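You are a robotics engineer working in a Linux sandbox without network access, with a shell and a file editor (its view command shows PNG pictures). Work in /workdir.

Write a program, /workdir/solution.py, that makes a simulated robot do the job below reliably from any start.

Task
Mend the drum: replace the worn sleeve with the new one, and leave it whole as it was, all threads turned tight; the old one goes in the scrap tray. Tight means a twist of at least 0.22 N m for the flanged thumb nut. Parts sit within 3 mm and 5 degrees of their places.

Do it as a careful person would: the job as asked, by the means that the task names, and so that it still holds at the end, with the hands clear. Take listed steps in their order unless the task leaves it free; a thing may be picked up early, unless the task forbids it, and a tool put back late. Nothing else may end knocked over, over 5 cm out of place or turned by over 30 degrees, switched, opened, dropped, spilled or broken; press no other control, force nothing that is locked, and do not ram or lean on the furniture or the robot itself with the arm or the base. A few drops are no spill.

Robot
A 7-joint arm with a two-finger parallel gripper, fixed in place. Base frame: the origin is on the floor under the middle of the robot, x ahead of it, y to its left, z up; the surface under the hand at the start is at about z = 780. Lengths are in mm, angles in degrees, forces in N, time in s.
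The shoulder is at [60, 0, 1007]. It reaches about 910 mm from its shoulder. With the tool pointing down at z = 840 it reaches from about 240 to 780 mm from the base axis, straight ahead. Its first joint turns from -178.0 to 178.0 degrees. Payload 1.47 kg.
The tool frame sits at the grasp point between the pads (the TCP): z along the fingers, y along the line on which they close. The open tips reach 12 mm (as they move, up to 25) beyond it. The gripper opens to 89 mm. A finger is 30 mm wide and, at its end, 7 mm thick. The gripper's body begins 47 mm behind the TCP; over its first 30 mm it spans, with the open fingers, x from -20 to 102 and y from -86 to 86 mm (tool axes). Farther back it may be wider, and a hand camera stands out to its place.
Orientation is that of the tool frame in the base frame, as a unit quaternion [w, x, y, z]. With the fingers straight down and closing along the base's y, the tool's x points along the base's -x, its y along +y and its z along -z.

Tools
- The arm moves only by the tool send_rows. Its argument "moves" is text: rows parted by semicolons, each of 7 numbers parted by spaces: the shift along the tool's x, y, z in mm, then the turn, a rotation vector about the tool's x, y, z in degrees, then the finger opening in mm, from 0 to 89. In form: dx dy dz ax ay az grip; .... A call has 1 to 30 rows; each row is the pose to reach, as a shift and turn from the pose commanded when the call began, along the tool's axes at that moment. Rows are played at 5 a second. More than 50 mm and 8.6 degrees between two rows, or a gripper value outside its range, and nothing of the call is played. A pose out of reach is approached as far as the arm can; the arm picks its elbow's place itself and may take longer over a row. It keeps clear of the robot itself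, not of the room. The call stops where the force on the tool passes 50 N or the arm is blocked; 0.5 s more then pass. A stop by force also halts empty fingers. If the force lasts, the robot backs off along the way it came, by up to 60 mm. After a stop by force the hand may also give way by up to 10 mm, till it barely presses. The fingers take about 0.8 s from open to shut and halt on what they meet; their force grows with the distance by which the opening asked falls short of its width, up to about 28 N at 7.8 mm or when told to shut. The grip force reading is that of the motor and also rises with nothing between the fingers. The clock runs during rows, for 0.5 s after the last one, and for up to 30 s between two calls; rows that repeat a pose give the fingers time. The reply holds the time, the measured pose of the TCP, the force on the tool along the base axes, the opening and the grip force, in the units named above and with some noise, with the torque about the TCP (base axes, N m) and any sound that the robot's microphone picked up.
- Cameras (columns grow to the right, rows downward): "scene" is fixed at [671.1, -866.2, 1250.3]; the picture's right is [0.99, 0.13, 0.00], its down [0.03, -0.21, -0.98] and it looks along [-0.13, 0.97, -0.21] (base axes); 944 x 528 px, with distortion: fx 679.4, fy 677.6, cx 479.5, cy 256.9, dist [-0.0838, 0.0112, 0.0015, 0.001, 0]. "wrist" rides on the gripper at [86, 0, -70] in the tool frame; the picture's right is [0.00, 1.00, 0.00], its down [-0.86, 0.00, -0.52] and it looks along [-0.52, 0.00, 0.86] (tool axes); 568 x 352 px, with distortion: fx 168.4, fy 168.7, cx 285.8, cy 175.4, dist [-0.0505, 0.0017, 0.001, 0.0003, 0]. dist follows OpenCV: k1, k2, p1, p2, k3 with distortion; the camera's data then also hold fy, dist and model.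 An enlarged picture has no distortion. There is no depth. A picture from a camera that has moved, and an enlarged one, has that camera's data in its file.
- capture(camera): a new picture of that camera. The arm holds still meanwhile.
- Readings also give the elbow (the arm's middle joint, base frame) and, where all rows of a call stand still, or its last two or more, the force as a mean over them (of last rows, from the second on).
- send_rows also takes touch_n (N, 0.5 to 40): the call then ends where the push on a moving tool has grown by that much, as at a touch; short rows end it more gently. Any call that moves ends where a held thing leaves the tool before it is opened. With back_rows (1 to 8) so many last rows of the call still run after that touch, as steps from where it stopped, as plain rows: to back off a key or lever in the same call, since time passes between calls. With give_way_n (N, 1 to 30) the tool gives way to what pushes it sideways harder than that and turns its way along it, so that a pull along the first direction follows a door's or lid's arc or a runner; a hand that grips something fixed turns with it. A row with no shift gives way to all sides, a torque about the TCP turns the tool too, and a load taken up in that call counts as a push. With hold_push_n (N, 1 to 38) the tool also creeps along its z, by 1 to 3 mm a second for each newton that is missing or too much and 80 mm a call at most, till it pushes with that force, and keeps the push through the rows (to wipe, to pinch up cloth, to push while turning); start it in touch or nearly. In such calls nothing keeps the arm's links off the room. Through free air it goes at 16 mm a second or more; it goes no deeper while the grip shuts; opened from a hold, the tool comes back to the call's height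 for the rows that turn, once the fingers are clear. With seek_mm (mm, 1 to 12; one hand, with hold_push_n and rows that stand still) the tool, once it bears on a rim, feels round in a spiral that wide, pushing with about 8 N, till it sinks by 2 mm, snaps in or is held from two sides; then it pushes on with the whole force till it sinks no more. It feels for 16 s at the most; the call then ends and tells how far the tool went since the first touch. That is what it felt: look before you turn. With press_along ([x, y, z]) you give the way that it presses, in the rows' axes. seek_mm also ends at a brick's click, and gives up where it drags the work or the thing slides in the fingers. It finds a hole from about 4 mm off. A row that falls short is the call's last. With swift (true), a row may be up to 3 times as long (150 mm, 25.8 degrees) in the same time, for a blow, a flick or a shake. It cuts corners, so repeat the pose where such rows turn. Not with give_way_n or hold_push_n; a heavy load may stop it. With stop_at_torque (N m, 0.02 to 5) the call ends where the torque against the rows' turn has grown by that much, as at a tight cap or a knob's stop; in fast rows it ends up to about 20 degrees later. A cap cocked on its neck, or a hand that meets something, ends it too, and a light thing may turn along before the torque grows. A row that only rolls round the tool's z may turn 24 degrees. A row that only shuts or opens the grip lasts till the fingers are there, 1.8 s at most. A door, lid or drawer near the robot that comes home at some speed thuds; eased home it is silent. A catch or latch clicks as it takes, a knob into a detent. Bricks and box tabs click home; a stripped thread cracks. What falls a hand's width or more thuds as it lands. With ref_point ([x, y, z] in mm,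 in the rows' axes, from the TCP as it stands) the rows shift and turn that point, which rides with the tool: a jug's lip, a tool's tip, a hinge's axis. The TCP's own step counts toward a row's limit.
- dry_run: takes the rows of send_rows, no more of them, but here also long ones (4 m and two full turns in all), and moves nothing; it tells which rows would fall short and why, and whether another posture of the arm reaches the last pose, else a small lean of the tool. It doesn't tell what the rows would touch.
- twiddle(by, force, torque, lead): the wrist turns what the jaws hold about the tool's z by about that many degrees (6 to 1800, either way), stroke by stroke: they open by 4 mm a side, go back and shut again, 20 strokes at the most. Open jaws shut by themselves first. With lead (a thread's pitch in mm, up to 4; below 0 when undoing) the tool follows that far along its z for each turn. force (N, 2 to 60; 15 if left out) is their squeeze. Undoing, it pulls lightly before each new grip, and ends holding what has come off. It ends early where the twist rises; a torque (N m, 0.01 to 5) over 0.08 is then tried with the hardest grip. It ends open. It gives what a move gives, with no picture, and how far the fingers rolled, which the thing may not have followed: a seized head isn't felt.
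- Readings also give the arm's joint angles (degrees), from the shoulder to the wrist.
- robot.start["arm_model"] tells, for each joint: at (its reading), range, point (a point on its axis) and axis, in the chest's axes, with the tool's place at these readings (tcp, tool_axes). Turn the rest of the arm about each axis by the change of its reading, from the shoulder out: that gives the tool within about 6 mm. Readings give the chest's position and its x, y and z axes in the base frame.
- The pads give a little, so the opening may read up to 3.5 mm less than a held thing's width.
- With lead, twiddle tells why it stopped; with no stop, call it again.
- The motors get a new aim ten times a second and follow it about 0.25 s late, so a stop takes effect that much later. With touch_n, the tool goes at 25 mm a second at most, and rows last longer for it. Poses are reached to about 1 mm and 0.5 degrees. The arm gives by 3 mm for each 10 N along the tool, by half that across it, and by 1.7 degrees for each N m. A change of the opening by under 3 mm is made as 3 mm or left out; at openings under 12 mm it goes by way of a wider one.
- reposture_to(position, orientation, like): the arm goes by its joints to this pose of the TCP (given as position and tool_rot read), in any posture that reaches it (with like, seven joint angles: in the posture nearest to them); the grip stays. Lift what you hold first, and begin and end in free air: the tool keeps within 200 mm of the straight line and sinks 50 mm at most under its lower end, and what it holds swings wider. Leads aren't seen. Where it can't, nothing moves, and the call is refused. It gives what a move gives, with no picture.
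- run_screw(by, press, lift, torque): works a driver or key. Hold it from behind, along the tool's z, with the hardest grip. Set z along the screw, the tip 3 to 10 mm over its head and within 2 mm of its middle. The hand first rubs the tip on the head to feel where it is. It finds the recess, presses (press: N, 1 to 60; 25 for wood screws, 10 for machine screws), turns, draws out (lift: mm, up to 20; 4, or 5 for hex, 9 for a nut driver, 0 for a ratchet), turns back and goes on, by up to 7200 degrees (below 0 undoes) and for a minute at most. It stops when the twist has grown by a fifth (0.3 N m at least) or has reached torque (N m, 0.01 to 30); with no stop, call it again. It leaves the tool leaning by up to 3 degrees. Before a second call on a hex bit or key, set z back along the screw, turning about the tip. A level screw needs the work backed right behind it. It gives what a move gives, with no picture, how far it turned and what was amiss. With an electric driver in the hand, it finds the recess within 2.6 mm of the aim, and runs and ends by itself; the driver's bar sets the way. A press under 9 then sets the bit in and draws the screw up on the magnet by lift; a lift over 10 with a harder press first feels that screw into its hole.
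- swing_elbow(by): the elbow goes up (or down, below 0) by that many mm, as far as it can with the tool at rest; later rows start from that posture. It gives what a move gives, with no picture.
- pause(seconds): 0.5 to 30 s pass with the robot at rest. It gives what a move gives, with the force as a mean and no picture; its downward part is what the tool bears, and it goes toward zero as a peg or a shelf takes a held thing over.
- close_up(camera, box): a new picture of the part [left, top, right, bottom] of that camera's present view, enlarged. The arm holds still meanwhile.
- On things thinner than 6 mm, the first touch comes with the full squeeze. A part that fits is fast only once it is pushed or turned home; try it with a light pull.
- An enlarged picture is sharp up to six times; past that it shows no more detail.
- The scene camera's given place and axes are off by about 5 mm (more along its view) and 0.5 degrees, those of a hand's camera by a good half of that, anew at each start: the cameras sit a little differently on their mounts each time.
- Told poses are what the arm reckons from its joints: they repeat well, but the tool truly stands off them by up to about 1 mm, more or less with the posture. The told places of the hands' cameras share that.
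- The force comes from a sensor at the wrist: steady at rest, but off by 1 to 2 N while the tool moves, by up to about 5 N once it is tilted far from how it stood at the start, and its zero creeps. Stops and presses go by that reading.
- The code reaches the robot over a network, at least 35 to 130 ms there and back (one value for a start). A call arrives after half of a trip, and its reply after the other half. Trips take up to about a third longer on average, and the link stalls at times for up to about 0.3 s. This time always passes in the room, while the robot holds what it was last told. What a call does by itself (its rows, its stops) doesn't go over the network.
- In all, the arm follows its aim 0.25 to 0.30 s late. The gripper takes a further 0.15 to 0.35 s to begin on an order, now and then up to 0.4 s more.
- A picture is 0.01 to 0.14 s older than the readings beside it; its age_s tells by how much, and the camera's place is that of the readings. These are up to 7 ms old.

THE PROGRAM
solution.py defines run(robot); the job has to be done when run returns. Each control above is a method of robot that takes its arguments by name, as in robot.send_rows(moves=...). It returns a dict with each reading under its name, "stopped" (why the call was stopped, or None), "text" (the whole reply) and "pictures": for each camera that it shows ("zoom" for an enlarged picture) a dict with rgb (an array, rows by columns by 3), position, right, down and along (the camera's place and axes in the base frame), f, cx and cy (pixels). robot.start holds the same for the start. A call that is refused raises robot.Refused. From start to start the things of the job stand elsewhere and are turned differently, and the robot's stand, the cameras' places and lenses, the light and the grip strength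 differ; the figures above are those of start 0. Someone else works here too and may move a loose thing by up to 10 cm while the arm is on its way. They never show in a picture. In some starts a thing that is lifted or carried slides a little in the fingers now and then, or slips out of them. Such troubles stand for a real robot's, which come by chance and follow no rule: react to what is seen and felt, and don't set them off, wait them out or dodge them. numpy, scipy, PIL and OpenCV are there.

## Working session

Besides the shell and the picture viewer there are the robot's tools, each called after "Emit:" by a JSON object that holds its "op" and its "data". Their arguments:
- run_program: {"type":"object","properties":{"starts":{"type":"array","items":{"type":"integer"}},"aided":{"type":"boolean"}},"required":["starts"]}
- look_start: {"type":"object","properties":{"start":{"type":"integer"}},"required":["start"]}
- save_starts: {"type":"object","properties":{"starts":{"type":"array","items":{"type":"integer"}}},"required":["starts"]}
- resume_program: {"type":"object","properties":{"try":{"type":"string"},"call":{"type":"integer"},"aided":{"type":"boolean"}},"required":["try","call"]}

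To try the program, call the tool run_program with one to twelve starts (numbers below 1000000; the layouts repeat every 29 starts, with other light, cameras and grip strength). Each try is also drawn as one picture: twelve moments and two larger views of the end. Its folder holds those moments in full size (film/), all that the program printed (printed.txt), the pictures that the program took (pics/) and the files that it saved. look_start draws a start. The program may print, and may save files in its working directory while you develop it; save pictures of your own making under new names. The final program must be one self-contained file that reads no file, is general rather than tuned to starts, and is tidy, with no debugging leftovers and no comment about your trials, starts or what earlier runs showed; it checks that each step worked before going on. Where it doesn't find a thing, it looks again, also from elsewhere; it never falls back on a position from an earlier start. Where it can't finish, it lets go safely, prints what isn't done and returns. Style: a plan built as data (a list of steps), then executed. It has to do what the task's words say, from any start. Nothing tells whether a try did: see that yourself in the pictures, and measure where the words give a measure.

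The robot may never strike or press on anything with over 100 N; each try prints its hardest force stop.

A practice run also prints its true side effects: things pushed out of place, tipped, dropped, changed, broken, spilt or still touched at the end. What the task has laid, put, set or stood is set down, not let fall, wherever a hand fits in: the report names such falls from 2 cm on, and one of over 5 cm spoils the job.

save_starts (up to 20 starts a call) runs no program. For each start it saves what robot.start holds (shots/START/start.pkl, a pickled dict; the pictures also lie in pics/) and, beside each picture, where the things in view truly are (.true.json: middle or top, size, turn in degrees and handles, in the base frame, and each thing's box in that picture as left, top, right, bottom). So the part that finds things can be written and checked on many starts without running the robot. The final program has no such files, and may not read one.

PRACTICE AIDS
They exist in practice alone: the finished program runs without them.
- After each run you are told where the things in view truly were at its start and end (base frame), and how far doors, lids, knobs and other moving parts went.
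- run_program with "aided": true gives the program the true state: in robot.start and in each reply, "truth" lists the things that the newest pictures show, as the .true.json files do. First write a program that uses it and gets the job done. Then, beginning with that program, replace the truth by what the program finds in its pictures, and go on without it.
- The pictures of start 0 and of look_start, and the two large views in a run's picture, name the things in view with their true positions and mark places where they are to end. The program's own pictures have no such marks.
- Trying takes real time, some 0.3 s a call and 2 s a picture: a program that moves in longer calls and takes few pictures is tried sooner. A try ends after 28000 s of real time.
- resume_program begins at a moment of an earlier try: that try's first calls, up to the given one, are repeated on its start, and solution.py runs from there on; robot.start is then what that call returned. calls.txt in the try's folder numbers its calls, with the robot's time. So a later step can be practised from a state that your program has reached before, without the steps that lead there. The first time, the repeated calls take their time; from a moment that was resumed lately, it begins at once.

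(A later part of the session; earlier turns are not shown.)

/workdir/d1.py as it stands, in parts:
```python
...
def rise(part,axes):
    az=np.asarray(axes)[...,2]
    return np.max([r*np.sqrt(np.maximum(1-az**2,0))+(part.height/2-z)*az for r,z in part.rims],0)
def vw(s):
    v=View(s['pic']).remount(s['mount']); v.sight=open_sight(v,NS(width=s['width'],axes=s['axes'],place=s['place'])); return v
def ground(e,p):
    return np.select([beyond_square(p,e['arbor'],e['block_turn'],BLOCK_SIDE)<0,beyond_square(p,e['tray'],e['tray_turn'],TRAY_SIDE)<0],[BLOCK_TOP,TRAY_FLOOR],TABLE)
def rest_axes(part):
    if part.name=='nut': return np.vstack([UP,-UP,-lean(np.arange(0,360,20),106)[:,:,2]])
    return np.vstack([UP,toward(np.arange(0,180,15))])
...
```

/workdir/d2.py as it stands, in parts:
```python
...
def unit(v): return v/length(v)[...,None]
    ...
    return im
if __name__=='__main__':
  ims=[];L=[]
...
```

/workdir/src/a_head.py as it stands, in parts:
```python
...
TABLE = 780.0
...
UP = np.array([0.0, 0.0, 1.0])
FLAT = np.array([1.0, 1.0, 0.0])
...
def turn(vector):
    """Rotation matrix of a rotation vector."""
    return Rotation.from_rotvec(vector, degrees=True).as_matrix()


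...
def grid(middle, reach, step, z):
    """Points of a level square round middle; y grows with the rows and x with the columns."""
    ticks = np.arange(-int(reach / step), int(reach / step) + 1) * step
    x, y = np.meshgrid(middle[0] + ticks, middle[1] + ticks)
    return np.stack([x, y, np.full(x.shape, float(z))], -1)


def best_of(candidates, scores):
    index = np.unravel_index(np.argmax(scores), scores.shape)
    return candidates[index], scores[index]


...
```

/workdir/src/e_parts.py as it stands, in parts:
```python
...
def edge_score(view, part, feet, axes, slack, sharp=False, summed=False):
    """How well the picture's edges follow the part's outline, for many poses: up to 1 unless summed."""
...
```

View /workdir/v/a.png

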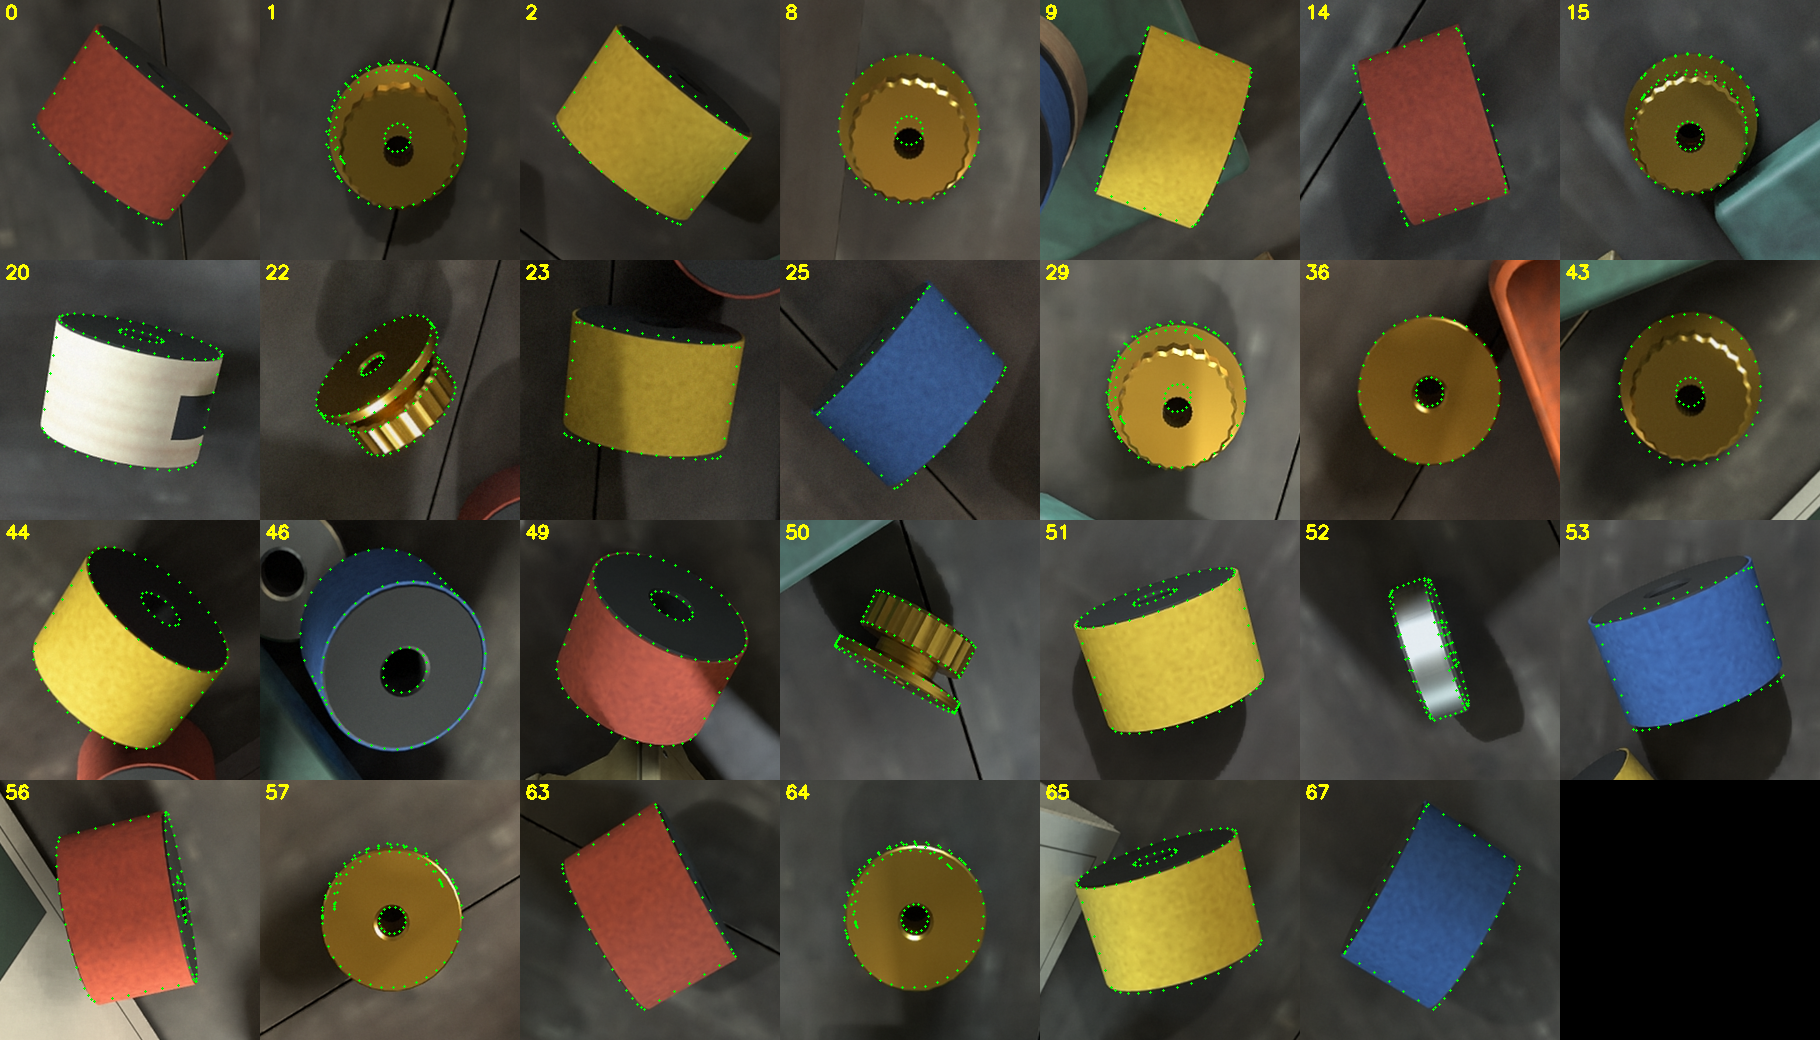

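```bash
cd /workdir && cat > d3.py <<'E'
from d2 import *
def fit_pose(views,part,middle,axis,free,rng=np.random.default_rng(0)):
    ray=unit(views[0].place-middle)
    for scale in np.geomspace(1,0.06,9):
        noise=rng.normal(size=(300,7))*scale; noise[0]=0
        if free:
            middles=middle+3*noise[:,:3]+8*noise[:,3:4]*ray; axes=unit(axis+0.25*noise[:,4:])
        else:
            middles=middle+3*noise[:,:3]*FLAT; axes=turn(noise[:,4:]*UP*10)@axis
        feet=middles-part.height/2*axes
        sc=np.sum([edge_score(v,part,feet,axes,max(1.5*scale,0.4),sharp=SH,summed=True)/v.lens[0,0] for v in views],0)
        k=sc.argmax(); middle,axis=middles[k],axes[k]
    return middle,axis,sc[k]
SH=int(sys.argv[1])
if __name__=='__main__':
  for i,e in enumerate(S):
    if not e['t'] or e['c'][2]<775: continue
    part=P[e['name']]; V=[vw(s) for s in e['shots'][::-1]][:2]; c=e['c']; t=time.time()
    pl=grid(c+[1,1,0],12,3,TABLE).reshape(-1,3); pl[:,2]=ground(e,pl)
    A=rest_axes(part)
    cand=[(*best_of(pl+rise(part,a)*UP,np.mean([edge_score(v,part,pl+rise(part,a)*UP-part.height/2*a,a,1.5) for v in V],0)),a) for a in A]
    cand.sort(key=lambda x:-x[1])
    F=sorted([fit_pose(V,part,m,a,0) for m,s,a in cand[:4]],key=lambda x:-x[2])
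    G=sorted([fit_pose(V,part,m,a,1) for m,s,a in cand[:4]],key=lambda x:-x[2])
    print(i,e['name'],e['t']['tilt'],(F[0][0]-c).round(1),' '.join('%d:%.0f'%(np.degrees(np.arccos(f[1][2])),f[2]) for f in F),'|',(G[0][0]-c).round(1),'%d x%.2f'%(np.degrees(np.arccos(G[0][1][2])),G[0][2]/F[0][2]))
E
python3 d3.py 1
```

```text
0 new sleeve 90 [ 0.9 -0.4  0.7] 90:204 90:204 90:204 90:54 | [ 1.4  2.  -4.6] 90 x1.15
1 nut 0 [ 0.7  0.8 -0.1] 0:305 179:129 106:52 105:50 | [ 0.9  1.  -1.5] 0 x1.01
2 yellow sleeve 90 [ 1.  -0.5  0.7] 90:213 90:213 90:212 0:41 | [ 1.6 -0.6 -2.6] 89 x1.08
3 upper ring 0 [1.7 0.1 0. ] 0:300 90:21 90:21 90:20 | [2.1 0.1 0.3] 4 x1.10
4 blue sleeve 180 [0.5 0.5 0. ] 0:320 90:79 90:79 90:77 | [0.1 0.6 2.5] 0 x1.11/workdir/d3.py:25: RuntimeWarning: invalid value encountered in arccos
  print(i,e['name'],e['t']['tilt'],(F[0][0]-c).round(1),' '.join('%d:%.0f'%(np.degrees(np.arccos(f[1][2])),f[2]) for f in F),'|',(G[0][0]-c).round(1),'%d x%.2f'%(np.degrees(np.arccos(G[0][1][2])),G[0][2]/F[0][2]))
Traceback (most recent call last):
  File "/workdir/d3.py", line 25, in <module>
    print(i,e['name'],e['t']['tilt'],(F[0][0]-c).round(1),' '.join('%d:%.0f'%(np.degrees(np.arccos(f[1][2])),f[2]) for f in F),'|',(G[0][0]-c).round(1),'%d x%.2f'%(np.degrees(np.arccos(G[0][1][2])),G[0][2]/F[0][2]))
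                                                          ~~~~~~~~^^^^^^^^^^^^^^^^^^^^^^^^^^^^^^^^^^^^^^^^^^^^^^^^^^^^^^^^^^^^
  File "/workdir/d3.py", line 25, in <genexpr>
    print(i,e['name'],e['t']['tilt'],(F[0][0]-c).round(1),' '.join('%d:%.0f'%(np.degrees(np.arccos(f[1][2])),f[2]) for f in F),'|',(G[0][0]-c).round(1),'%d x%.2f'%(np.degrees(np.arccos(G[0][1][2])),G[0][2]/F[0][2]))
                                                                   ~~~~~~~~~^~~~~~~~~~~~~~~~~~~~~~~~~~~~~~~~~~~~~~
ValueError: cannot convert float NaN to integer
```

```bash
cd /workdir && sed -i 's/np.arccos(f\[1\]\[2\])/np.arccos(f[1][2]*.999999)/' d3.py && python3 d3.py 1 | tail -n +6 | sed 's/  */ /g'
```

```text
7 new sleeve 0 [0.4 0.8 0. ] 0:325 90:72 90:71 90:71 | [ 0.5 0.6 -0.8] 2 x1.16
8 nut 0 [-0.4 -0.1 -0.1] 0:285 179:104 105:48 105:46 | [-0.3 -0.3 -1.6] 0 x1.02
9 yellow sleeve 90 [0.3 2.2 0.7] 90:143 90:143 90:140 0:20 | [ 0.5 3.1 -1.2] 86 x1.16
14 new sleeve 90 [-1. 2.1 0.7] 90:164 90:164 0:50 90:47 | [-2.4 3.9 -5.9] 90 x1.23
15 nut 0 [-0.8 0.7 -0.1] 0:285 179:101 105:54 105:53 | [-0.8 0.7 -0.5] 1 x1.01
17 upper ring 0 [-0.2 1.5 0. ] 0:293 90:28 90:28 90:19 | [-0.1 1.4 0.8] 178 x1.11
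19 lower ring 0 [-0.1 0.9 0. ] 0:323 90:80 90:76 90:53 | [-0.2 1.2 2.2] 0 x1.10
20 worn sleeve 90 [-1.4 1.8 0.7] 90:254 90:254 90:249 90:57 | [-1.6 1.8 -0.4] 90 x1.02
21 new sleeve 180 [1. 1. 0.] 0:281 90:82 90:82 90:67 | [0.3 0.6 4.6] 1 x1.20
22 nut 106 [1.3 0.4 1.2] 105:191 105:191 179:53 105:37 | [ 1. -0.1 -0.9] 105 x1.17
23 yellow sleeve 90 [0.5 0.9 0.7] 90:188 90:188 90:73 90:30 | [-0.4 0.5 -3.3] 89 x1.20
24 upper ring 0 [0.8 0.8 0. ] 0:288 90:47 90:47 90:47 | [ 0.7 0.6 -0.3] 3 x1.06
25 blue sleeve 90 [1. 0.3 0.7] 90:187 90:187 90:54 0:23 | [-0.8 1.1 -3.7] 89 x1.06
26 lower ring 180 [0.8 1.4 0. ] 0:282 90:67 90:19 90:19 | [1.1 1.8 0.6] 161 x1.10
28 new sleeve 180 [0.2 0. 0. ] 0:297 90:91 90:91 90:91 | [ 0.4 -0.1 -0.1] 1 x1.08
29 nut 0 [ 0.6 -0.1 -0.1] 0:263 179:140 105:44 105:43 | [ 3.2 -1.5 -11.3] 152 x1.06
35 new sleeve 180 [-0.8 -0.2 0. ] 0:331 90:88 90:88 90:79 | [-1. 0.1 -1.7] 1 x1.09
36 nut 180 [-0.6 -0.3 -0.1] 179:294 0:80 105:50 105:50 | [-0.2 -0.3 -0.3] 176 x1.04
42 new sleeve 0 [-0. 0.7 0. ] 0:293 90:81 90:64 90:52 | [ 0. 0.8 -0. ] 0 x1.02
43 nut 0 [-0.8 0.7 -0.1] 0:271 179:141 105:33 105:26 | [-0.6 0.5 -2.4] 1 x1.05
44 yellow sleeve 90 [ 0.1 -0.6 0.7] 90:257 90:257 90:257 90:62 | [-0.2 0.6 -1.5] 90 x1.08
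45 upper ring 180 [-0.1 -0.2 0. ] 0:324 90:65 90:62 90:61 | [-0.1 -0.5 2.4] 2 x1.05
46 blue sleeve 18 [-6.4 1.4 -6. ] 0:154 90:48 90:47 90:47 | [ 0.1 -0.8 3.4] 17 x2.17
47 lower ring 0 [ 0.6 -0.2 0. ] 0:293 90:19 90:19 90:19 | [ 0.7 0.1 -0.2] 3 x1.09
48 worn sleeve 180 [ 0.1 -1.6 0. ] 0:291 90:92 90:92 90:84 | [ 0.3 -1.7 1.5] 0 x1.09
49 new sleeve 90 [ 0. -0.5 0.7] 90:235 90:234 90:234 0:34 | [-0.1 -0.6 0.4] 89 x1.01
50 nut 106 [ 0.5 -0. 1.2] 105:196 179:75 0:54 105:45 | [0.4 0.1 0.8] 105 x1.03
51 yellow sleeve 90 [0.3 0.6 0.7] 90:272 90:272 90:272 0:54 | [-0. 1.1 -2.4] 90 x1.12
52 upper ring 90 [ 0.7 -1.9 1. ] 90:202 90:201 90:201 90:41 | [ 1.3 -0.7 -4. ] 90 x1.03
53 blue sleeve 90 [0.2 0.1 0.7] 90:260 90:260 90:259 0:42 | [-0.8 0.3 -3.4] 90 x1.13
54 lower ring 0 [0.7 0.8 0. ] 0:370 90:31 90:31 90:28 | [ 0.7 1. -0.7] 3 x1.02
55 worn sleeve 0 [0.8 0.4 0. ] 0:340 90:117 90:117 90:117 | [ 1. 1.3 -1.7] 1 x1.05
56 new sleeve 90 [ 0.6 -0.3 0.7] 90:250 90:250 90:250 0:36 | [-0.1 1.7 -3.6] 90 x1.11
57 nut 180 [ 0.1 0.2 -0.1] 179:295 0:97 105:58 105:58 | [-0.8 0.5 2.1] 175 x1.08
63 new sleeve 90 [ 0.2 -1. 0.7] 90:183 90:183 90:182 90:63 | [ 0.3 -0.5 -4.4] 89 x1.15
64 nut 180 [ 0.5 0.3 -0.1] 179:302 105:72 105:71 0:53 | [ 0.7 0.7 -0.1] 176 x1.03
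65 yellow sleeve 90 [ 0.4 -0.4 0.7] 90:231 90:226 90:226 0:18 | [ 0.3 -0.4 0.5] 90 x1.00
66 upper ring 0 [-0.4 0.4 0. ] 0:342 90:45 90:23 90:21 | [-0.3 0.2 1.2] 2 x1.06
67 blue sleeve 90 [ 0.7 -0.1 0.7] 90:195 90:194 90:193 0:42 | [ 0. -0.1 -6.2] 89 x1.12
68 lower ring 0 [-0.1 -0.4 0. ] 0:261 90:22 90:22 90:22 | [-0.9 -0.1 -0.2] 9 x1.11
```

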